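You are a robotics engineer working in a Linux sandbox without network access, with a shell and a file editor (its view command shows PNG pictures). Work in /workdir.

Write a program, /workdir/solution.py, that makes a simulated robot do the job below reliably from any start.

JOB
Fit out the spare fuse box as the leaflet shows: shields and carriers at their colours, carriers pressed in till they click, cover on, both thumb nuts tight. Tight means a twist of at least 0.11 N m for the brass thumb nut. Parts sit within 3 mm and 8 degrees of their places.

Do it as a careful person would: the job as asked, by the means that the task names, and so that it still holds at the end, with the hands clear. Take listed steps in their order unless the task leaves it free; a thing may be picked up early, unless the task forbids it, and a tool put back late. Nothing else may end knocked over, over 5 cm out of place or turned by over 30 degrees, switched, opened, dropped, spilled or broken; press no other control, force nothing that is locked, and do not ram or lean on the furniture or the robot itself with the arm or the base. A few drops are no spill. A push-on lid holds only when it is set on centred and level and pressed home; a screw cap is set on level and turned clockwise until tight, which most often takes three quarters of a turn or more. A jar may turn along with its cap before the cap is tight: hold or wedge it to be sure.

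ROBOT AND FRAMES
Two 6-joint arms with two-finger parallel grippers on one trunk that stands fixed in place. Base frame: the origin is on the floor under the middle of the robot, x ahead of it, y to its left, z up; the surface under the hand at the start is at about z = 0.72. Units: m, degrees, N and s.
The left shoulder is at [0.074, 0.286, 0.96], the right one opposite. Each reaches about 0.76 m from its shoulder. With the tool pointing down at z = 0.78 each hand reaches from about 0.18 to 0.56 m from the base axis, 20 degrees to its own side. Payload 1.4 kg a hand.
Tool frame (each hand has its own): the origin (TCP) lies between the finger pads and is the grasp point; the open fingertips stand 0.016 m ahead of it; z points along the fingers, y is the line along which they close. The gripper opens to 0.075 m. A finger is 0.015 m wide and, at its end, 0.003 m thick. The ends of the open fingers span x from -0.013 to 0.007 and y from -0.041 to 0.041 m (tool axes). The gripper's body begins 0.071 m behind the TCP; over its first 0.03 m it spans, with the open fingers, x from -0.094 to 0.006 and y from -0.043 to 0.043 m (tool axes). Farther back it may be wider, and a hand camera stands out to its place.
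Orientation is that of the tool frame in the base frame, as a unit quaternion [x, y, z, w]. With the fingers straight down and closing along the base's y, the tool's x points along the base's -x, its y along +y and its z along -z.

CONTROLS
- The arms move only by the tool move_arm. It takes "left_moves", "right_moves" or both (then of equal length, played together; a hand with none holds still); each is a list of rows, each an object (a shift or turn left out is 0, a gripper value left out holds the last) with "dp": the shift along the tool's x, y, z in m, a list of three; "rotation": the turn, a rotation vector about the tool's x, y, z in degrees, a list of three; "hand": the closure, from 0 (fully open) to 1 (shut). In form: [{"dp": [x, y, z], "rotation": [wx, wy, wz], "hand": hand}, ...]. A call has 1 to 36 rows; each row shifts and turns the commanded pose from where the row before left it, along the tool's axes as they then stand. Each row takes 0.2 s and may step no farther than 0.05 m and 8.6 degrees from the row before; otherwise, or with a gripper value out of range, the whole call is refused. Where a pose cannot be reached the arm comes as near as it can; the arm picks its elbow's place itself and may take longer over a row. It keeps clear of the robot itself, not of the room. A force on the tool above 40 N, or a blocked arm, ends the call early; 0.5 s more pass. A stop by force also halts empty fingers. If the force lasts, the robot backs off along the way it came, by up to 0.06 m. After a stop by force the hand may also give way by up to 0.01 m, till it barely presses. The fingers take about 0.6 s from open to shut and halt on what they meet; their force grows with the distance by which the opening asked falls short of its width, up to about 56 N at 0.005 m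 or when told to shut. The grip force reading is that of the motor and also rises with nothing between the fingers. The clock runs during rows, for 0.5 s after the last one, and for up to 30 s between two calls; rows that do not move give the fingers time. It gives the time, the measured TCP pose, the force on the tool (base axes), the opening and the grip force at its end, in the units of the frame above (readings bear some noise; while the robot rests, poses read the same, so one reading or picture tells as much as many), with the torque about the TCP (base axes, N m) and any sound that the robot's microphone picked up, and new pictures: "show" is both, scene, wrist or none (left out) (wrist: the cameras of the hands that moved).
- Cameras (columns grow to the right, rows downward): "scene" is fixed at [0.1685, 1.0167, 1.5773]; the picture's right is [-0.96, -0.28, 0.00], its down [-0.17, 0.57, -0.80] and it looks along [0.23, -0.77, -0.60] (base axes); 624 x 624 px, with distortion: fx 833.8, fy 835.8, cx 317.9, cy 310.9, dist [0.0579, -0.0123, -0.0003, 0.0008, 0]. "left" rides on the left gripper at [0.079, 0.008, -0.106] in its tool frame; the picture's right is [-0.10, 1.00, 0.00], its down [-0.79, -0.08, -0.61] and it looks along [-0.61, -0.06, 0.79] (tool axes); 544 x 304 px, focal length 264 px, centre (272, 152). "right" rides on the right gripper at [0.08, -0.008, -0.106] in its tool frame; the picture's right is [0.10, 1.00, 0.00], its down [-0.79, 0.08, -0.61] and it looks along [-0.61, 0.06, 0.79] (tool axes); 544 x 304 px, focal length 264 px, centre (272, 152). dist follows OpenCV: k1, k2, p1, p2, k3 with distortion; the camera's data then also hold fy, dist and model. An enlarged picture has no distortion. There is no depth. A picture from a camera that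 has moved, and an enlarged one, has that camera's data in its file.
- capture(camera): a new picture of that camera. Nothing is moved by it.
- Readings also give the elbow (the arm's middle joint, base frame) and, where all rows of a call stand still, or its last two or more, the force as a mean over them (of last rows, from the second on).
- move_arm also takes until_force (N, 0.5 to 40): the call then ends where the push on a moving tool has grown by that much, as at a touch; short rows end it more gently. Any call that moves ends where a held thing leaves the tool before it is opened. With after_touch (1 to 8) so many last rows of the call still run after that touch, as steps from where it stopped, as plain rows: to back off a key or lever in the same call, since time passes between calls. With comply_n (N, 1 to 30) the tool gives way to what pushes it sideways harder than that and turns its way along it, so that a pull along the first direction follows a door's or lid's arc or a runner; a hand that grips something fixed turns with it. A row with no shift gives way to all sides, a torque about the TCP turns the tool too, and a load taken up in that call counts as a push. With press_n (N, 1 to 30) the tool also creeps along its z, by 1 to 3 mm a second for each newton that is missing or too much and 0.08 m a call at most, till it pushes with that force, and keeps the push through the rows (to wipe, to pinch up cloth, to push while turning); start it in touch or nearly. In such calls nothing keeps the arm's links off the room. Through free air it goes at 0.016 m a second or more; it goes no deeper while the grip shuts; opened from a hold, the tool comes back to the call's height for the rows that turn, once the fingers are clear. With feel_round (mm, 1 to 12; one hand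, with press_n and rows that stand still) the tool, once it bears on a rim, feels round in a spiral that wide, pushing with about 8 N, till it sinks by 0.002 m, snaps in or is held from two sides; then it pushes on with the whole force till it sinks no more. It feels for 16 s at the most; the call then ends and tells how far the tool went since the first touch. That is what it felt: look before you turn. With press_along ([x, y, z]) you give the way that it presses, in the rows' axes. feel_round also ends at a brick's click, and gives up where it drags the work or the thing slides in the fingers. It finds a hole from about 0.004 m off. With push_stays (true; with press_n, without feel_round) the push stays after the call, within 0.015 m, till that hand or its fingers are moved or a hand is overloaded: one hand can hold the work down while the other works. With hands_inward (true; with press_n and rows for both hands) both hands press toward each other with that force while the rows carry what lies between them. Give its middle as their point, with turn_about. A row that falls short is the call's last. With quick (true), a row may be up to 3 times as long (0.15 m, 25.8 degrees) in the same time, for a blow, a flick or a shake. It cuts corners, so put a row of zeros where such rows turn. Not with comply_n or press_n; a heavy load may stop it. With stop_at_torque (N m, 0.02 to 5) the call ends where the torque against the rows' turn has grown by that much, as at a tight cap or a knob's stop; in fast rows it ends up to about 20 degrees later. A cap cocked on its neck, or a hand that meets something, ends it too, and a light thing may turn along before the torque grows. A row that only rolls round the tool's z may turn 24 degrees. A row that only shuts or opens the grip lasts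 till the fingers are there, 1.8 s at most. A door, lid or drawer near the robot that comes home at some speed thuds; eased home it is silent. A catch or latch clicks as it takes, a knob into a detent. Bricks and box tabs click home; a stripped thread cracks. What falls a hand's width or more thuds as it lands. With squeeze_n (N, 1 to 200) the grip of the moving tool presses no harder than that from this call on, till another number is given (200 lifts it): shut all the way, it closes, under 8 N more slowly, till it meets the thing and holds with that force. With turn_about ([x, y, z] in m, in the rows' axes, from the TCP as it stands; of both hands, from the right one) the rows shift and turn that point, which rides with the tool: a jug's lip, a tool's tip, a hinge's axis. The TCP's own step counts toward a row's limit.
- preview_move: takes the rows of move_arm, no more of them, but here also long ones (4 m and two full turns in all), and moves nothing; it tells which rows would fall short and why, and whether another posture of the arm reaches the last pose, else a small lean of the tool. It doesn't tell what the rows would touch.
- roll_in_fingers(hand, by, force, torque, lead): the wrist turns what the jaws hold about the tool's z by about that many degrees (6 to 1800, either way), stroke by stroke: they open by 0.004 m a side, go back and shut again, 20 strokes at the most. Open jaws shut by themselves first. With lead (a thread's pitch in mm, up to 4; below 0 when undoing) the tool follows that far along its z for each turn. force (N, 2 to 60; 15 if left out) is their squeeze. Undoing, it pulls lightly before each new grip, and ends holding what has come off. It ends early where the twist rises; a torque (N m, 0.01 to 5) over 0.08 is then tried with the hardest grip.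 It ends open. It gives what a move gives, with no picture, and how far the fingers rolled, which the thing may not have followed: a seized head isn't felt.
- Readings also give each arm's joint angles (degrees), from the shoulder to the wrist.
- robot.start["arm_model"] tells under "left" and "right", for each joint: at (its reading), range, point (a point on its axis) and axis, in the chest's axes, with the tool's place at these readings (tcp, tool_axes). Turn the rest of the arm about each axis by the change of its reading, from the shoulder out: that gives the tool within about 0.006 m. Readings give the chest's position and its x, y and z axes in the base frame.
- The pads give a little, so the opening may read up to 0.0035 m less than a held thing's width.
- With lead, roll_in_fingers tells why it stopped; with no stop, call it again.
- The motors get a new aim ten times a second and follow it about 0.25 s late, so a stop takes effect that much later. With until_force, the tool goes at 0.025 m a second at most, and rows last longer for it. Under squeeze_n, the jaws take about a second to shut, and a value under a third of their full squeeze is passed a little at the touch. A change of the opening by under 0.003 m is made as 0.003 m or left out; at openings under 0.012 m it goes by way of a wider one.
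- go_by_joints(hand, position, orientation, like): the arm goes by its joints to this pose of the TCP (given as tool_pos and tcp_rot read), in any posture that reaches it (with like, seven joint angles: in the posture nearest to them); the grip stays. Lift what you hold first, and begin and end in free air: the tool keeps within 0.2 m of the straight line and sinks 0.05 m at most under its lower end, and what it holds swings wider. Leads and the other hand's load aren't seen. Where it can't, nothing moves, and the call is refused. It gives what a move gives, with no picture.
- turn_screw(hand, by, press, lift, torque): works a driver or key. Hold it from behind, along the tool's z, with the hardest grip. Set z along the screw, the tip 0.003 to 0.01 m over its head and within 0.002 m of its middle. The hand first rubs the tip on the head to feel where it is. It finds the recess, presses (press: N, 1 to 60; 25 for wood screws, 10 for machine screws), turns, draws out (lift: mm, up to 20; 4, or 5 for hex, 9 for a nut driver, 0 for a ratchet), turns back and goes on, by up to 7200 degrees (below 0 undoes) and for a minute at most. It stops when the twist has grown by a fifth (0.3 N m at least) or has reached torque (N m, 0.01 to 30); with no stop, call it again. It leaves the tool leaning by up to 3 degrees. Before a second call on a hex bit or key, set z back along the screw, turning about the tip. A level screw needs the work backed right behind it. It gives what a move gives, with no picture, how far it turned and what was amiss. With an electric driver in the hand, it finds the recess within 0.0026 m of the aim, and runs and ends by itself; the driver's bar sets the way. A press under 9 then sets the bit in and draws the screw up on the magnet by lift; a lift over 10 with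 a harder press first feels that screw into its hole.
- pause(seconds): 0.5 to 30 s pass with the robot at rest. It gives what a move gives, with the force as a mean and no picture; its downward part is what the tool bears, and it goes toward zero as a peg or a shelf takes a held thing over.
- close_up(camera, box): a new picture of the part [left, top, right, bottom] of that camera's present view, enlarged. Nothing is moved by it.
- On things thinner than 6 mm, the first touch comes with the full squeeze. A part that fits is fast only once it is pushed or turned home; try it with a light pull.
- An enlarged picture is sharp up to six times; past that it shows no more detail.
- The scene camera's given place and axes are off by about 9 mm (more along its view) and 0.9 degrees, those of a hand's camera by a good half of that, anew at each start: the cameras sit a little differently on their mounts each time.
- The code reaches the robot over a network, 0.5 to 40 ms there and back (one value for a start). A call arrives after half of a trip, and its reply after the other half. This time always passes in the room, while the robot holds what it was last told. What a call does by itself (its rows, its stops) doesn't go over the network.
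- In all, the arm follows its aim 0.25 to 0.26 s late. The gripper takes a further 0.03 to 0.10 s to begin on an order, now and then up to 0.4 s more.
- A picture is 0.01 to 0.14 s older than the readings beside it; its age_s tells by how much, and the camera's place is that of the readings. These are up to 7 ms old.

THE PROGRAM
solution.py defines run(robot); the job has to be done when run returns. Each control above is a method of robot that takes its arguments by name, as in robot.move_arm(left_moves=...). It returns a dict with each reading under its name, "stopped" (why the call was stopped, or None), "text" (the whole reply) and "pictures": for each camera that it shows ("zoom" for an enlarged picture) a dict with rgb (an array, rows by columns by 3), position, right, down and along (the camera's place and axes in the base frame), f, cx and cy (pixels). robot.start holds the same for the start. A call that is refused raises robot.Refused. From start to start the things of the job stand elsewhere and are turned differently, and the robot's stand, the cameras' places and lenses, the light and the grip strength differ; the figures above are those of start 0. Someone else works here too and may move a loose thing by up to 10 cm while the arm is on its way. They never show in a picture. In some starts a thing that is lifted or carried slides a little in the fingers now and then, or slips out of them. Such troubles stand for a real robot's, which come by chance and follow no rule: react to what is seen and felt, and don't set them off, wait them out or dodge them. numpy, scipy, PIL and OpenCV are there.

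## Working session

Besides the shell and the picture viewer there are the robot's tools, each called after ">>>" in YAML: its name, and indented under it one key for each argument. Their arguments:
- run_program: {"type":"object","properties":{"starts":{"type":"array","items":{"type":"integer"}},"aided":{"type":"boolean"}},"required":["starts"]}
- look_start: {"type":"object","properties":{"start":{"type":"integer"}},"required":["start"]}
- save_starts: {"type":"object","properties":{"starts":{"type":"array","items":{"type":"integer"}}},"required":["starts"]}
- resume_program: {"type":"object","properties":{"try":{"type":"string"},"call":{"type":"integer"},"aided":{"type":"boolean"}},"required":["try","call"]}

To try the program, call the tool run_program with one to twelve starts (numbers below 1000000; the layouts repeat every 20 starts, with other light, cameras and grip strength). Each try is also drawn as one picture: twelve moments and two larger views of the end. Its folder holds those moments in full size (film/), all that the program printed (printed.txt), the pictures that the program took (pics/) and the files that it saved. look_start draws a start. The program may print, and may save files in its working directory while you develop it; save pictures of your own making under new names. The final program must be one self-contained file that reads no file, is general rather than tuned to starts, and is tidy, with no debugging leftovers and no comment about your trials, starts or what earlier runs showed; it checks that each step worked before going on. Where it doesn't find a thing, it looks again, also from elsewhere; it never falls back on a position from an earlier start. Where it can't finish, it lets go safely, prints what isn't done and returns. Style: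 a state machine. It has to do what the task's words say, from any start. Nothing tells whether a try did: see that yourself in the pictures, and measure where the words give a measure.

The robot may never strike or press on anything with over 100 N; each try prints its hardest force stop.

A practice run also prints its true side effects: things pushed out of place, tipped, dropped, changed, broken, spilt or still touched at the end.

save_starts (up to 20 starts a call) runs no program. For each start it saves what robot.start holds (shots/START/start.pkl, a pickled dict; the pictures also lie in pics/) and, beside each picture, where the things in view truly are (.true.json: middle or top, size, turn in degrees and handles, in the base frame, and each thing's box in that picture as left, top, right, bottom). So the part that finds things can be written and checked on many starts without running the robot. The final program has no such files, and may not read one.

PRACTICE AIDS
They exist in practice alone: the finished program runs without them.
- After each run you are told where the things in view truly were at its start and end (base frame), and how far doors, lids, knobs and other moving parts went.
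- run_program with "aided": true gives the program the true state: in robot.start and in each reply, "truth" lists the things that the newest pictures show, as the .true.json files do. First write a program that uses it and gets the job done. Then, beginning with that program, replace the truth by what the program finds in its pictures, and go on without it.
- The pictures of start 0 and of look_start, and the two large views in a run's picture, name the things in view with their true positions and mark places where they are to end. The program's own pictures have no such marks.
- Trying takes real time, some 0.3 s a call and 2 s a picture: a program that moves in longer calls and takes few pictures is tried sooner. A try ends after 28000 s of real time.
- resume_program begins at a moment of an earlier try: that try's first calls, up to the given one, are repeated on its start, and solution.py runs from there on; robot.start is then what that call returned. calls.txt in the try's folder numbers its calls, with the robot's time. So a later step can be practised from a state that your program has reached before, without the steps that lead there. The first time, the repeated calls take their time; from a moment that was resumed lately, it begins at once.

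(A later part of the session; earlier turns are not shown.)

View /workdir/v/a.png

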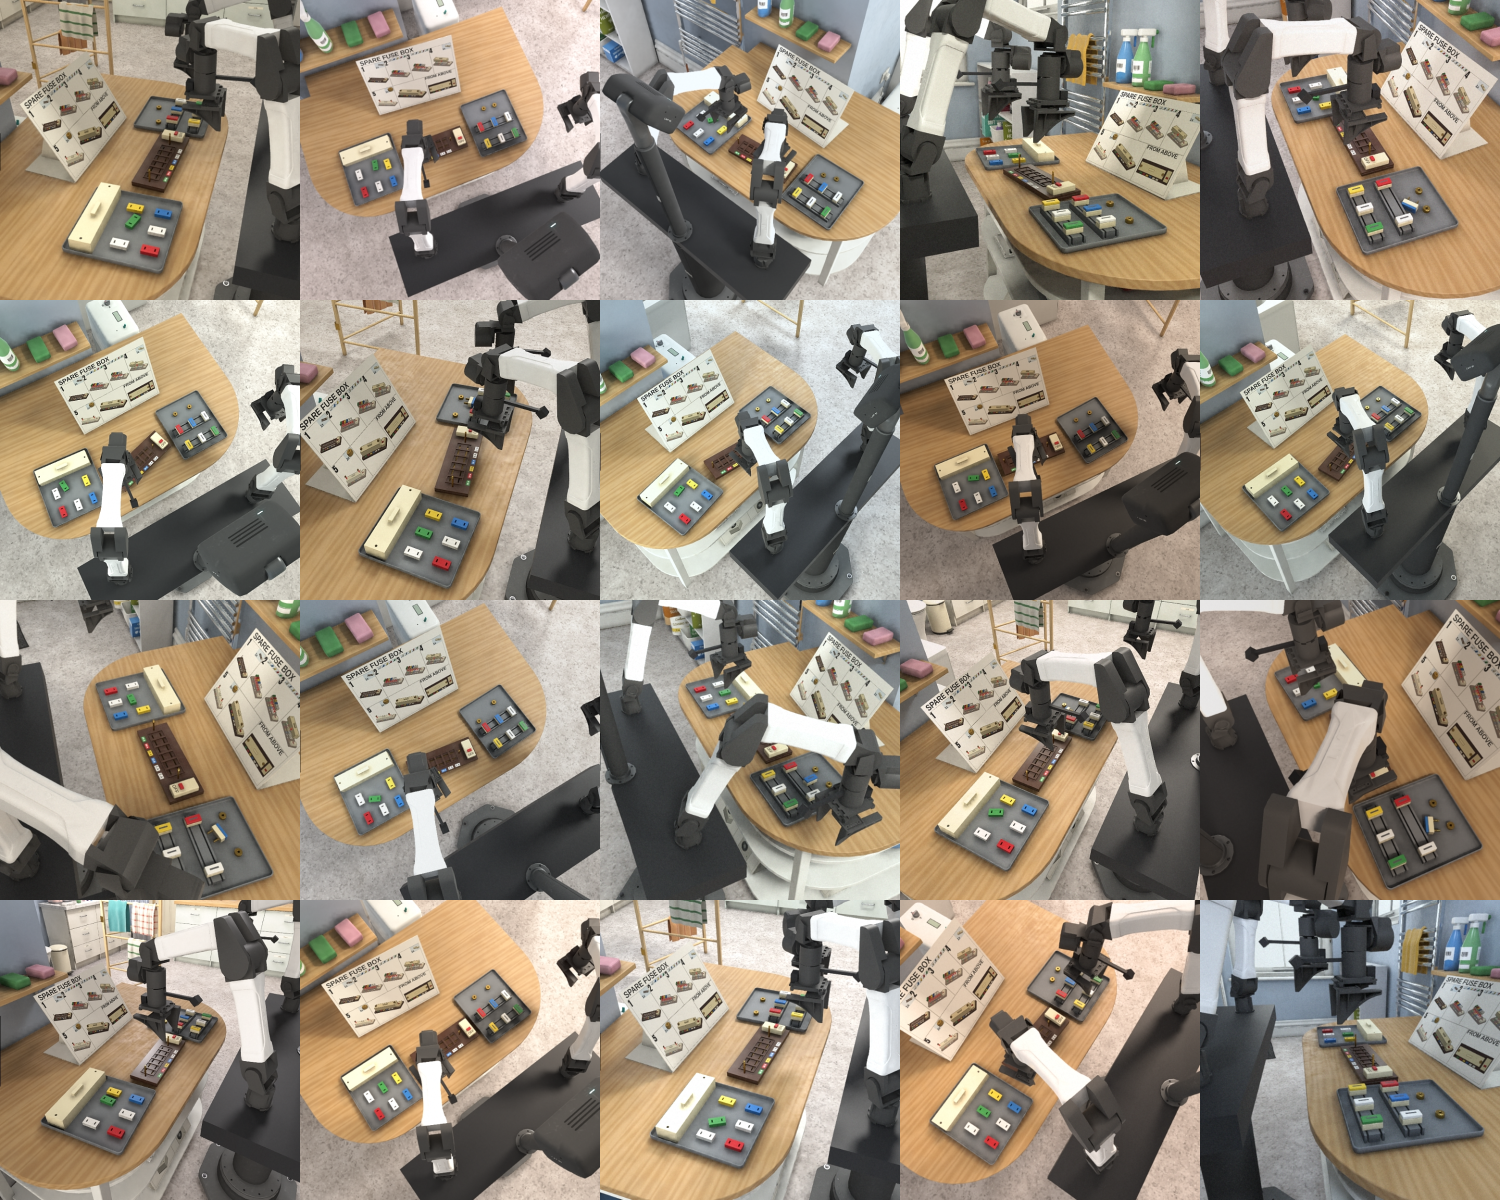

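```bash
cd /workdir && ls && wc -l src/* && cat build.py ed.py rs.sh x_nut.py x_res.py
```

```text
__pycache__
ba.py
build.py
cams.pkl
dev.py
devhooks.py
dims.py
dims2.py
e1.py
ed.py
fing.py
fing2.py
fing3.py
hunt.py
kin.pkl
kin1.py
kin2.py
lagrows.pkl
lg.sh
lib0.py
lint.py
lq.sh
mont.py
nut301.pkl
nut304.pkl
nut306.pkl
nut307.pkl
nut308.pkl
nut309.pkl
nut310.pkl
nut311.pkl
nut312.pkl
nut313.pkl
nut314.pkl
o1.txt
o2.txt
pics
rs.sh
runs
shots
show.py
solution.py
src
src_039
src_040
src_041
src_048
src_049
src_051
src_old
start0
t.py
t1.py
t_after.py
t_after2.py
t_b.py
t_cols.py
t_crash.py
t_find.py
t_h.py
t_h2.py
t_h3.py
t_held.py
t_hunt.py
t_lag.py
t_lag2.py
t_last.py
t_m.py
t_m2.py
t_mov.py
t_nutpics.py
t_o.py
t_plan.py
t_prev.py
t_rack.py
t_route.py
t_s.py
t_st.py
t_stat.py
t_views.py
v
x1.py
x2.py
x3.py
x4.py
x_drop.py
x_nut.py
x_res.py
xr.py
   108 src/a_geom.py
   120 src/b_edges.py
   144 src/c_view.py
   210 src/d_shapes.py
   377 src/e_arm.py
   374 src/f_find.py
   117 src/g_plan.py
   232 src/h_world.py
   392 src/i_skills.py
   305 src/j_job.py
  2379 total
import sys
from dev import source
s=source()
for f in sys.argv[1:]: s+='\n\n'+open(f).read()
compile(s,'solution.py','exec'); open('/workdir/solution.py','w').write(s)
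def sub(f,a,b,n=1):
    f='src/'+[x for x in __import__('os').listdir('src') if x[0]==f][0]
    s=open(f).read(); assert a in s,(f,a); open(f,'w').write(s.replace(a,b) if n==0 else s.replace(a,b,n))
def cut(f,a,b,new):
    f='src/'+[x for x in __import__('os').listdir('src') if x[0]==f][0]
    s=open(f).read(); i=s.index(a); j=s.index(b,i) if b else len(s); open(f,'w').write(s[:i]+new+s[j:])
#!/bin/bash
# rs.sh RUN CALL [extra files]: build for resuming
echo "_RESUME=('$1',$2)" > xr.py; r=$1; shift; shift; python3 build.py devhooks.py xr.py "$@"

_D = dict(armed=False, n={})
def _prep(job):
    seed = int(job.left.wide.rgb.astype(np.int64).sum())
    _D['rng'] = np.random.default_rng(seed)
    _D['kinds'] = {NUT: (0.6, 1)}
    P('drop kinds', [k.name for k in _D['kinds']])
_travel = Arm.travel
def _travel2(self, goal):
    if self.held and self.held.kind in _D['kinds'] and norm((goal - self.tool)[:2, 3]) > 0.05:
        p, most = _D['kinds'][self.held.kind]; key = str(self.held)
        if _D['n'].get(key, 0) < most * (2 if key in ('brass nut', 'white shield', 'white carrier') else 1) and _D['rng'].random() < p:
            _D['n'][key] = _D['n'].get(key, 0) + 1; _D['armed'] = True
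    _travel(self, goal)
Arm.travel = _travel2
_play = Arm.play
def _play2(self, rows, **o):
    if _D['armed']:
        _D['armed'] = False
        k = int(_D['rng'].integers(3, max(len(rows) - 4, 4)))
        rows = [dict(r) for r in rows[:k + 2]]; rows[k]['hand'] = float(np.clip(1 - (self.gap + 0.008) / OPEN, 0, 1))
        _play(self, rows, **o); self.lose_step()
        P('!! DROP', self.held, self.tool[:3, 3])
        raise Setback('test drop')
    _play(self, rows, **o)
Arm.play = _play2

def _prep(job):
    w = job.world
    for p in w.parts + w.racks: p.fallen = getattr(p, 'fallen', False)
    for p in job.places: p.put_off = getattr(p, 'put_off', 0)
    for a in job.arms: a.slipped = False
    if not hasattr(w, 'leads'):
        w.leads = [(w.lost.middle, *s) for s in SIGHTS] if getattr(w, 'lost', None) else []
        job.searches = 0
    first = next(p for p in job.places if not p.done)
    _ch = Job.choose
    def choose(self):
        return self.finish if first.done else _ch(self)
    Job.choose = choose
    job.prepare = job.choose
```

```bash
cd /workdir && cat src/a_geom.py src/b_edges.py src/c_view.py src/d_shapes.py
```

```text
import functools
import itertools

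import cv2
import numpy as np
from scipy.spatial import ConvexHull
from scipy.spatial.transform import Rotation

MM = 0.001
X, Y, Z = np.eye(3)


# ---------------------------------------------------------------- poses (4 x 4)

def rot(axis, degrees):
    return cv2.Rodrigues(np.asarray(axis, float) * np.radians(degrees))[0]


def rotvec(R):
    return Rotation.from_matrix(R).as_rotvec()


def pose(p=(0, 0, 0), R=None):
    T = np.eye(4)
    T[:3, 3] = p
    if R is not None:
        T[:3, :3] = R
    return T


def shift(x=0.0, y=0.0, z=0.0):
    return pose((x, y, z))


def turn(axis, degrees):
    return pose(R=rot(axis, degrees))


def inv(T):
    return pose(-T[:3, :3].T @ T[:3, 3], T[:3, :3].T)


def apply(T, P):
    return np.asarray(P) @ T[:3, :3].T + T[:3, 3]


def twist(d):
    """The pose for a small step: three shifts, then a rotation vector."""
    return pose(d[:3], cv2.Rodrigues(np.array(d[3:], float))[0])


def untwist(T):
    return np.r_[T[:3, 3], rotvec(T[:3, :3])]


def lever(offset):
    """Turns a twist about one point into the twist of a point so far from it."""
    L = np.eye(6)
    L[:3, 3:] = np.cross(offset, np.eye(3))
    return L


def spread(mm, degrees):
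    """Standard deviations of a twist."""
    return np.r_[np.ones(3) * mm * MM, np.radians(np.ones(3) * degrees)]


def yaw_of(T):
    return np.degrees(np.arctan2(T[1, 0] - T[0, 1], T[0, 0] + T[1, 1]))


def tilt_of(T):
    return np.degrees(np.arccos(np.clip(T[2, 2], -1, 1)))


def flat(x, y, z, yaw):
    return pose((x, y, z), rot(Z, yaw))


def wrap(degrees, period=360):
    return (degrees + period / 2) % period - period / 2


def levelled(T, z=None):
    return flat(T[0, 3], T[1, 3], T[2, 3] if z is None else z, yaw_of(T))


def square(R):
    """The rotation nearest to a matrix of rounded axes."""
    return Rotation.from_matrix(R).as_matrix()


def norm(v):
    return np.linalg.norm(v, axis=-1)


def unit(v):
    return v / (norm(v)[..., None] + 1e-12)


def corners(lo, hi):
    return np.array(list(itertools.product(*zip(lo, hi))), float)


def dots(a, b):
    return np.einsum('ij,ij->i', a, b)


# ---------------------------------------------------------------- edge models

class Solid:
    """A convex body, normals . x <= offsets, that hides what lies behind it."""

    def __init__(self, normals, offsets):
        self.normals, self.offsets = np.array(normals, float), np.array(offsets, float)

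    @staticmethod
    def box(lo, hi):
        return Solid(np.r_[np.eye(3), -np.eye(3)], np.r_[hi, np.negative(lo)])

    @staticmethod
    def around(points):
        planes = np.unique(ConvexHull(points).equations.round(6), axis=0)
        return Solid(planes[:, :3], -planes[:, 3])

    def moved(self, T, grow=0.0):
        normals = self.normals @ T[:3, :3].T
        return Solid(normals, self.offsets + normals @ T[:3, 3] + grow)

    def hides(self, eye, P):
        gap = self.offsets - self.normals @ eye
        rate = (P - eye) @ self.normals.T
        with np.errstate(divide='ignore', invalid='ignore'):
            at = gap / rate
        enter = np.where(rate < 0, at, 0).max(1)
        leave = np.where(rate >= 0, at, 1).min(1)
        return np.maximum(enter, 0) < np.minimum(leave, 1)

    def depth(self, P):
        """How far points lie inside; below 0 outside."""
        return (self.offsets[:, None] - self.normals @ np.atleast_2d(P).T).min(0)


class Shape:
    """A thing's edges as sample points, in its own frame. Lengths are given in mm.

    Each sample has a place, a direction, an outward side, the normals of the two faces that
    meet there, a rounding radius, and whether it is darker (-1) or brighter (1) outside.
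    """

    def __init__(self, step):
        self.step, self.rows, self.tags, self.solids, self.faces = step, [], [], [], []

    def paint(self, paint, normal, xs, ys, zs):
        """Spots on one face that all show the same paint."""
        self.faces.append((paint, normal, np.array(list(itertools.product(xs, ys, zs))) * MM))

    def line(self, a, b, out, face, other=None, radius=0, outline=False, sign=0, tag='',
             margin=0.6, step=None):
        a, b = np.array(a, float), np.array(b, float)
        length = np.linalg.norm(b - a)
        along, inner = (b - a) / length, max(length - 2 * margin, 0)
        n = max(1, round(inner / (step or self.step)))
        for s in (length - inner) / 2 + (np.arange(n) + 0.5) * inner / n:
            self.rows.append(np.r_[(a + s * along) * MM, along, out, face,
                                   face if other is None else other, radius * MM, outline, sign])
            self.tags.append(tag)

    def patch(self, x0, x1, y0, y1, z, face=Z, **kw):
        """A rectangle drawn on a level face."""
        for x, out in ((x0, -X), (x1, X)):
            self.line((x, y0, z), (x, y1, z), out, face, **kw)
        for y, out in ((y0, -Y), (y1, Y)):
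            self.line((x0, y, z), (x1, y, z), out, face, **kw)

    def ring(self, x, y, z, r, n, face=Z, wall=False, **kw):
        for a in (np.arange(n) + 0.5) * 2 * np.pi / n:
            out, along = np.array([np.cos(a), np.sin(a), 0]), np.array([-np.sin(a), np.cos(a), 0])
            p = np.array([x, y, z]) + r * out
            self.line(p - along / 9, p + along / 9, out + face * wall, face,
                      out if wall else face, **kw)

    def box(self, lo, hi, radius=0, outline=True, solid=True, without=(), **kw):
        """A box with rounded edges; `without` names faces whose edges are left out."""
        lo, hi = np.array(lo, float), np.array(hi, float)
        ends = {-1: lo + radius, 1: hi - radius}
        for k in range(3):
            i, j = (k + 1) % 3, (k + 2) % 3
            for si in (-1, 1):
                for sj in (-1, 1):
                    if (i, si) in without or (j, sj) in without:
                        continue
                    a, b = ends[-1].copy(), ends[1].copy()
                    a[i] = b[i] = ends[si][i]
                    a[j] = b[j] = ends[sj][j]
                    f, g = si * np.eye(3)[i], sj * np.eye(3)[j]
                    self.line(a, b, f + g, f, g, radius, outline, **kw)
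        if solid:
            inset = 0.3 + 0.35 * radius
            self.solids.append(Solid.box((lo + inset) * MM, (hi - inset) * MM))

    def rod(self, x, y, z0, z1, r, **kw):
        self.box((x - r, y - r, z0 - r), (x + r, y + r, z1 + r), r, solid=False,
                 without=((2, -1), (2, 1)), **kw)

    def done(self):
        a = np.array(self.rows)
        self.P, self.along, self.out, self.face, self.other = (a[:, k:k + 3] for k in range(0, 15, 3))
        self.radius, self.outline, self.sign = a[:, 15], a[:, 16] > 0, a[:, 17]
        self.tags = np.array(self.tags)
        return self

    def seen_from(self, eye, hiders=()):
        """The samples that show from this place, and where on their roundings they lie."""
        ray = unit(eye - self.P)
        a, b = dots(ray, self.face), dots(ray, self.other)
        shows = np.maximum(a, b) > 0.03
        shows &= ~self.outline | (np.minimum(a, b) <= 0.03)
        k = np.flatnonzero(shows)
        side = unit(np.cross(self.along[k], ray[k]))
        side *= np.where(dots(side, self.out[k]) < 0, -1, 1)[:, None]
        P = self.P[k] + side * self.radius[k, None]
        free = np.ones(len(k), bool)
        for solid in (*self.solids, *hiders):
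            free &= ~solid.hides(eye, P)
        return k[free], P[free], side[free]


# ---------------------------------------------------------------- pictures

class View:
    """A hand camera's picture. Things in it are placed in the camera's frame."""

    def __init__(self, picture):
        self.rgb = np.ascontiguousarray(picture['rgb'])
        self.f, self.cx, self.cy = picture['f'], picture['cx'] - 0.5, picture['cy'] - 0.5
        self.height, self.width = self.rgb.shape[:2]
        self.blurs = {}

    def blurred(self, sigma):
        if sigma not in self.blurs:
            self.blurs[sigma] = cv2.GaussianBlur(self.rgb.astype(np.float32), (0, 0), sigma)
        return self.blurs[sigma]

    def project(self, C):
        return C[..., :2] / np.maximum(C[..., 2:], 1e-3) * self.f + (self.cx, self.cy)

    def rays(self, uv):
        uv = np.asarray(uv, float)
        return np.concatenate([(uv - (self.cx, self.cy)) / self.f, np.ones(uv.shape[:-1] + (1,))], -1)

    def inside(self, uv, margin=2):
        return ((uv >= margin) & (uv <= (self.width - 1 - margin, self.height - 1 - margin))).all(-1)

    def colours(self, uv, sigma=0.6):
        m = uv.reshape(-1, uv.shape[-2], 2).astype(np.float32)
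        got = cv2.remap(self.blurred(sigma), m[..., 0], m[..., 1], cv2.INTER_LINEAR,
                        borderMode=cv2.BORDER_REPLICATE)
        return got.reshape(uv.shape[:-1] + (3,))


class Trace:
    """A shape's edges as one picture would show them with the shape at pose T."""

    def __init__(self, view, shape, T, hiders=(), tags=None):
        back = inv(T)
        k, P, side = shape.seen_from(back[:3, 3], [s.moved(back) for s in hiders])
        C = apply(T, P)
        uv = view.project(C)
        along = view.project(apply(T, P + 1e-4 * shape.along[k])) - uv
        keep = view.inside(uv) & (C[:, 2] > 0.02)
        keep &= np.linalg.norm(along, axis=1) * C[:, 2] / view.f > 2e-5
        if tags is not None:
            keep &= np.isin(shape.tags[k], tags)
        self.view, self.k, self.uv, self.along = view, k[keep], uv[keep], unit(along[keep])
        P, C, side = P[keep], C[keep], side[keep]
        normal = self.along[:, ::-1] * (1, -1)
        outward = view.project(apply(T, P + 1e-4 * side)) - self.uv
        self.normal = normal * np.where(dots(normal, outward) < 0, -1, 1)[:, None]
        self.sign, self.tags = shape.sign[self.k], shape.tags[self.k]
        self.scale = view.f / C[:, 2]
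        pull = np.c_[self.normal, -dots(self.normal, C[:, :2]) / C[:, 2]] * self.scale[:, None]
        pull = pull @ T[:3, :3]
        self.J = np.c_[pull, np.cross(P, pull)]

    def strength(self, step):
        """How much a colour step across the samples looks like their edge."""
        size = np.linalg.norm(step, axis=-1)
        sign = self.sign.reshape((-1,) + (1,) * (size.ndim - 1))
        return np.where(sign * step.sum(-1) < 0, 0.15 * size, size)

    def find_edges(self, reach):
        """Edge candidates within `reach` pixels of each sample: offsets and their merit."""
        d = np.arange(-reach - 1.5, reach + 1.51, 0.5)
        line = self.uv[:, None] + d[None, :, None] * self.normal[:, None]
        colour = sum(self.view.colours(line + t * self.along[:, None]) for t in (-1.5, 0, 1.5)) / 3
        s = self.strength(colour[:, 4:] - colour[:, :-4])
        a, b, c = s[:, :-2], s[:, 1:-1], s[:, 2:]
        peak = (b > a) & (b >= c) & self.view.inside(line[:, 3:-3], 1)
        merit = np.where(peak, b * b / (b * b + 14 ** 2) * np.sqrt(b / (s.max(1, keepdims=True) + 1e-6)), 0)
        at = d[3:-3] + 0.25 * (a - c) / np.minimum(a - 2 * b + c, -1e-6)
        best = np.argsort(-merit, axis=1)[:, :4]
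        self.offset = np.take_along_axis(np.where(peak, at, 0), best, 1)
        self.merit = np.take_along_axis(merit, best, 1)

    def match(self, step, sigma):
        """Each sample's likely edge offset after a pose step, and the trust in it."""
        miss = self.offset - (self.J @ step)[:, None]
        w = self.merit * np.exp(-0.5 * (miss / sigma) ** 2)
        total = w.sum(1)
        return (w * self.offset).sum(1) / (total + 1e-9), total / (total + 0.15)

    def best_shift(self, reach):
        """The shift of the whole trace, in pixels, under which it lies best on edges."""
        pitch = max(1.5, reach / 12)
        g = np.arange(-reach, reach + 0.1, pitch)
        grid = np.stack(np.meshgrid(g, g), -1).reshape(-1, 2)
        at = self.uv[:, None] + grid
        across = self.normal[:, None] * pitch
        blur = round(0.6 * pitch, 1)
        s = self.strength(self.view.colours(at + across, blur) - self.view.colours(at - across, blur))
        score = (s / (s + 40)).mean(0) * (1 - 0.08 * (grid ** 2).sum(1) / reach ** 2)
        return grid[score.argmax()]


class Fit:
    """A shape's pose in the camera's frame, fitted to the edges in one or more pictures.

    `prior` holds the standard deviations of the guess along the shape's own axes; `reach` is
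    how far the edges are looked for, and `search` how far the shape may lie aside, in mm.
    """

    def __init__(self, views, shape, guess, prior, hiders=(), reach=2.0, search=0.0, start=None,
                 tags=None):
        T = guess if start is None else start
        self.T, self.score, self.count, self.cov = T, 0.0, 0, np.diag(prior ** 2)
        self.traces = []
        trace = Trace(views[0], shape, T, hiders, tags)
        if search and len(trace.k) > 5:
            scale = np.median(trace.scale)
            aside = trace.best_shift(search * MM * scale) / scale
            T = pose(np.r_[aside, 0]) @ T
        for width in (reach, reach / 2, reach / 4, 0):
            traces = [Trace(v, shape, T, hiders, tags) for v in views]
            traces = [t for t in traces if len(t.k)]
            if sum(len(t.k) for t in traces) < 6:
                return
            pixels = [max(width * MM * np.median(t.scale), 2.0) for t in traces]
            for t, px in zip(traces, pixels):
                t.find_edges(np.ceil(px + 1))
            step, off = np.zeros(6), untwist(inv(guess) @ T)
            for share in (0.5, 0.4, 0.3, 0.25):
                H, g = np.diag(prior ** -2.0), -off / prior ** 2
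                for t, px in zip(traces, pixels):
                    sigma = max(px * share, 0.6)
                    offset, trust = t.match(step, sigma)
                    w = trust / (sigma ** 2 + 0.5)
                    H, g = H + (t.J.T * w) @ t.J, g + t.J.T @ (w * offset)
                step = np.linalg.solve(H, g)
            T = T @ twist(step)
        for t in traces:
            t.hit = t.match(step, 0.8)[1]
        hits = np.concatenate([t.hit for t in traces])
        self.T, self.cov, self.traces = pose(T[:3, 3], square(T[:3, :3])), np.linalg.inv(H), traces
        self.score, self.count = hits.mean(), len(hits)

    def share(self, *tags):
        """How well the edges with these tags were found, and how many of them show."""
        hits = np.concatenate([np.zeros(0)] + [t.hit[np.isin(t.tags, tags)] for t in self.traces])
        return (hits.mean() if len(hits) else 0.0), len(hits)


# ---------------------------------------------------------------- the kit

TABLE = 0.720           # heights in m
TRAY = TABLE + 0.004
PLATE = TABLE + 0.020
PITCH = 32.0            # between the base's ways, mm
STUD = 106.0            # from the middle of the ways to each stud, mm
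TIP = 9.0               # the studs stand so many mm out of the cover
THREAD = 5.6            # and a nut sinks to this height before its thread takes
WAYS = ('white', 'white', 'blue', 'yellow', 'red', 'green')     # counted from the main switch

SIDE_WALLS = [((x, -117, 0), (x + 2, 117, 41)) for x in (-32, 30)]        # the cover's
END_WALLS = [((-32, y, 0), (32, y + 2, 41)) for y in (-117, 115)]
ROOF = (-32, -117, 39), (32, 117, 41)
HANDLE = (-7, -24, 41), (7, 24, 53)


def way_y(way):
    return (way - 2.5) * PITCH


def block(lo, hi):
    return Solid.box(np.array(lo) * MM, np.array(hi) * MM)


@functools.cache
def base_shape(shields=(), covered=False):
    """Origin on the plate amid the ways; x away from the labels, y away from the switch."""
    s = Shape(3.5)
    for y in map(way_y, () if covered else shields):
        s.box((-24, y - 12, 4), (24, y + 12, 12), outline=False, without=((2, -1),), tag='shield')
        for x in (-14, 14):
            s.patch(x - 2, x + 2, y - 4.75, y + 4.75, 12, step=2.5, sign=1, tag='shield')
    if covered:
        s.box((-32, -117, 0), (32, 117, 41), outline=False, tag='plate')
        s.box(*HANDLE, outline=False, margin=2, tag='handle')
    for way in range(6):
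        y = way_y(way)
        s.patch(-51.95, -39.75, y - 11.1, y + 11.1, 0.2, sign=-1, step=2, tag='label')
    s.box((-54.8, -173.3, -6), (54.8, 124.5, 0.2), outline=False, without=((2, -1),), solid=False,
          tag='plate')
    s.patch(-27.45, 27.45, -95.45, 95.45, 4, tag='frame', step=5)
    s.patch(-24.6, 24.6, -92.55, 92.55, 4, tag='frame', step=5)
    for k in range(5):
        y = (k - 2) * PITCH
        for side in (-1, 1):
            s.line((-24.6, y + side * 3.5, 4), (24.6, y + side * 3.5, 4), side * Y, Z, tag='frame')
        s.solids.append(block((-24.5, y - 3.3, 0), (24.5, y + 3.3, 3.7)))
    for side in (-1, 1):
        s.patch(side * 14.05 - 2.1, side * 14.05 + 2.1, -85.8, 85.8, 0.2, tag='bus')
        s.rod(0, side * STUD, 1, 41, 2.85, step=2, tag='stud')
        s.rod(0, side * STUD, 42, 48, 2.85, step=1, tag='stud')
        s.ring(0, side * STUD, 50, 2, 10, tag='tip', margin=0)
        s.solids.append(block((-1.9, side * STUD - 1.9, 0), (1.9, side * STUD + 1.9, 49)))
    s.solids.append(block((-41, -168, 0), (41, -124, 26)))
    return s.done()


def shield_shape():
    s = Shape(2)
    s.box((-24, -12, 0), (24, 12, 12), outline=False, tag='body')
    for side in (-1, 1):
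        z = 6 + 6 * side
        for x in (-14, 14):
            s.patch(x - 2, x + 2, -4.75, 4.75, z, side * Z, step=1.2, margin=0.4, sign=1, tag='mark')
            s.paint('hole', side * Z, [x], (-2.5, 0, 2.5), [z])
        s.paint('own', side * Z, (-20.5, -8, -3, 3, 8, 20.5), (-8.5, 0, 8.5), [z])
        s.paint('own', side * Y, (-20, -10, 0, 10, 20), [side * 12], (4, 8))
        s.paint('own', side * X, [side * 24], (-8, 0, 8), (4, 8))
    return s.done()


def carrier_shape():
    s = Shape(2)
    s.box((-22, -10, 0), (22, 10, 14), 1.5, tag='body', without=((2, 1),))
    s.box((-22, -10, 14), (22, 10, 22), 1.5, tag='body', without=((2, -1),))
    s.patch(-12, 12, -2, 2, 22, step=1.5, margin=0.4, tag='mark')
    for side in (-1, 1):
        s.line((-20, side * 9.8, 14), (20, side * 9.8, 14), Z, side * Y, tag='seam')
        s.line((side * 21.8, -8, 14), (side * 21.8, 8, 14), Z, side * X, tag='seam')
        s.box((side * 14 - 1, -3.75, -18), (side * 14 + 1, 3.75, 0), without=((2, 1),), step=1.5,
              tag='blade')
        s.paint('own', side * Y, (-18, -12, -6, 0, 6, 12, 18), [side * 10], [17.6])
        s.paint('own', side * X, [side * 22], (-6, 0, 6), [17.6])
        s.paint('pale', side * Y, (-18, -9, 0, 9, 18), [side * 10], (5, 10.5))
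        s.paint('pale', side * X, [side * 22], (-6, 0, 6), (5, 10.5))
    s.paint('own', Z, (-18, -12, -6, 0, 6, 12, 18), (-5.7, 5.7), [22])
    s.paint('window', Z, (-9, -4.5, 0, 4.5, 9), [0], [22])
    return s.done()


def cover_shape():
    s = Shape(4)
    s.box((-32, -117, 0), (32, 117, 41), outline=False, solid=False, tag='body')
    s.box(*HANDLE, outline=False, margin=2, tag='handle')
    s.solids += [block(*wall).moved(np.eye(4), -0.3 * MM) for wall in (*SIDE_WALLS, *END_WALLS, ROOF)]
    for z in (0, 39):
        s.patch(-30, 30, -115, 115, z, face=-Z, step=8, tag='inside')
    s.paint('wall', -Z, (-25, 25), range(-110, 111, 44), [0])
    for side in (-1, 1):
        s.ring(0, side * STUD, 41, 3.65, 16, sign=1, tag='mark')
        s.paint('hole', Z, (-1, 0, 1), [side * STUD], [41])
        s.paint('own', Z, (-25, -12, 12, 25), side * np.array([45, 65, 85, 110]), [41])
        s.paint('wall', side * X, [side * 32], range(-110, 111, 44), (6, 35))
    return s.done()


def nut_shape():
    s = Shape(1.5)
    s.ring(0, 0, 12.1, 9.55, 32, tag='body')
    s.ring(0, 0, 12.1, 3.43, 16, tag='mark')
    s.ring(0, 0, 1, 10.1, 32, face=-Z, wall=True, outline=True, tag='body')
    s.rod(0, 0, 1, 11, 10.1, step=0.9, tag='body')
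    s.solids.append(block((-6.5, -6.5, 1.5), (6.5, 6.5, 11.5)))
    s.paint('own', Z, (-5.6, 5.6), (-3.6, 0, 3.6), [12])
    s.paint('own', Z, (-3.6, 0, 3.6), (-5.6, 5.6), [12])
    s.paint('hole', Z, (-0.8, 0.8), (-0.8, 0.8), [12])
    for out in (X, Y, -X, -Y):
        s.paint('wall', out, [10 * out[0]], [10 * out[1]], (2, 6, 10))
    return s.done()


def rack_shape():
    s = Shape(3)
    s.box((-21.5, -92, -19), (21.5, 92, 0), outline=False, without=((2, -1),), tag='body')
    for x, out in ((-16, X), (-12, -X), (12, X), (16, -X)):
        s.line((x, -90, 0), (x, 90, 0), out, Z, sign=-1, tag='mark')
    return s.done()


class Kind:
    """A sort of part: its edges, and boxes in mm for its body and for what is gripped when it stands.

    When it has fallen it is gripped by its body or by one of its `walls`, clear of its `limbs`.
    """

    def __init__(self, name, shape, body, handle=None, walls=(), limbs=(), top_heavy=0):
        self.name, self.shape = name, shape
        self.lo, self.hi = np.array(body) * MM
        self.middle, self.size = (self.lo + self.hi) / 2, self.hi - self.lo
        self.balance = self.middle + top_heavy * MM * Z
        self.solid, self.handle = Solid.box(self.lo, self.hi), corners(*(handle or body)) * MM
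        self.holds = [corners(*box) * MM for box in (body, *walls)]
        self.limbs = [block(*box) for box in (*walls, *limbs)]


BASE = base_shape()
SHIELD = Kind('shield', shield_shape(), ((-24, -12, 0), (24, 12, 12)), ((-24, -12, 5.8), (24, 12, 12)))
CARRIER = Kind('carrier', carrier_shape(), ((-22, -10, 0), (22, 10, 22)), ((-22, -10, 8), (22, 10, 22)),
               limbs=[((x - 1, -3.75, -18), (x + 1, 3.75, 0)) for x in (-14, 14)])
COVER = Kind('cover', cover_shape(), ((-32, -117, 0), (32, 117, 41)), ((-7, -24, 43), (7, 24, 53)),
             SIDE_WALLS, (*END_WALLS, ROOF, HANDLE), top_heavy=9)
NUT = Kind('nut', nut_shape(), ((-10, -10, 0), (10, 10, 12)), ((-10, -10, 3.5), (10, 10, 12)))
RACK = Kind('rack', rack_shape(), ((-21.5, -92, -19), (21.5, 92, 0)))
FRAME = block((-28, -96, -1), (28, 96, 4))      # the ribs round the shields' pockets
BASE_SOLIDS = (block((-55, -174, -20), (55, 125, 0)), FRAME,
               block((-42, -170, 0), (42, -122, 34)), block((-3, STUD - 3, 0), (3, STUD + 3, 50)),
               block((-3, -STUD - 3, 0), (3, -STUD + 3, 50)))
LEAFLET = block((175, -190, -20), (400, 150, 300))      # room kept free behind the base


# ---------------------------------------------------------------- the hand

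OPEN = 0.075
FINGERTIP = np.array([6, 0, 15.5]) * MM     # the pads' corner on the camera's side
HEEL = np.array([-7.8, 0, 14]) * MM         # and on the other
FINGER = ((15.5, -7.8, 2.6), (-11.6, -29.5, 7.6), (-45, -57, 21.5), (-70, -70, 25))  # z, far x, thickness


def fingers_shape(gap):
    s = Shape(1.5)
    for side in (-1, 1):
        tip, end, near, kink, root, corner, heel, far = (
            (x, side * (y + gap / MM / 2), z) for x, y, z in (
                (6, 0.8, 15.5), (6, 2.3, 15.5), (6.15, 3.3, 12.3), (6.25, 7.6, -12.3),
                (6.35, 21.5, -45.7), (6, 0, 15.3), (-7.8, 0, 14), (-48.5, 1.6, -35.7)))
        s.line(tip, end, Z, X, sign=1, step=0.3, margin=0.2)
        s.line(near, kink, side * Y, X, sign=1)
        s.line(kink, root, side * Y, X, sign=1, step=2)
        s.line(corner, heel, Z, -side * Y, sign=1, step=1)
        s.line(heel, far, Z - X, -side * Y, sign=1, step=2.5)
    return s.done()


def finger_sections(gap):
    """The corners of each convex piece of the two fingers."""
    for side in (-1, 1):
        for pair in zip(FINGER, FINGER[1:]):
            yield np.array([(x * MM, side * (gap / 2 + y * MM), z * MM)
                            for z, far, thick in pair for x in (far, 6.5) for y in (0, thick)])


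def hand_solids(gap):
    return [*map(Solid.around, finger_sections(gap)), block((-94, -65, -101), (8, 65, -62))]


@functools.cache
def hand_points(gap_mm):
    """Points all over the fingers, the gripper's body and the camera."""
    z, far, thick = np.array(FINGER[::-1]).T
    points = [(x, side * (gap_mm / 2 + y), h)
              for h in 15.5 - np.arange(22) ** 1.46
              for x in np.linspace(np.interp(h, z, far), 6.5, int((25 - h) / 5) + 2)
              for y in (0, np.interp(h, z, thick)) for side in (-1, 1)]
    points += itertools.product(np.linspace(-94, 8, 9), np.linspace(-50, 50, 9), (-68, -105, -150))
    points += itertools.product([-94], np.linspace(-50, 50, 9), range(-75, -140, -7))
    points += itertools.product((54, 79, 104), (-32, -16, 0, 16, 32), (-81, -106, -131))
    return np.array(points) * MM
```

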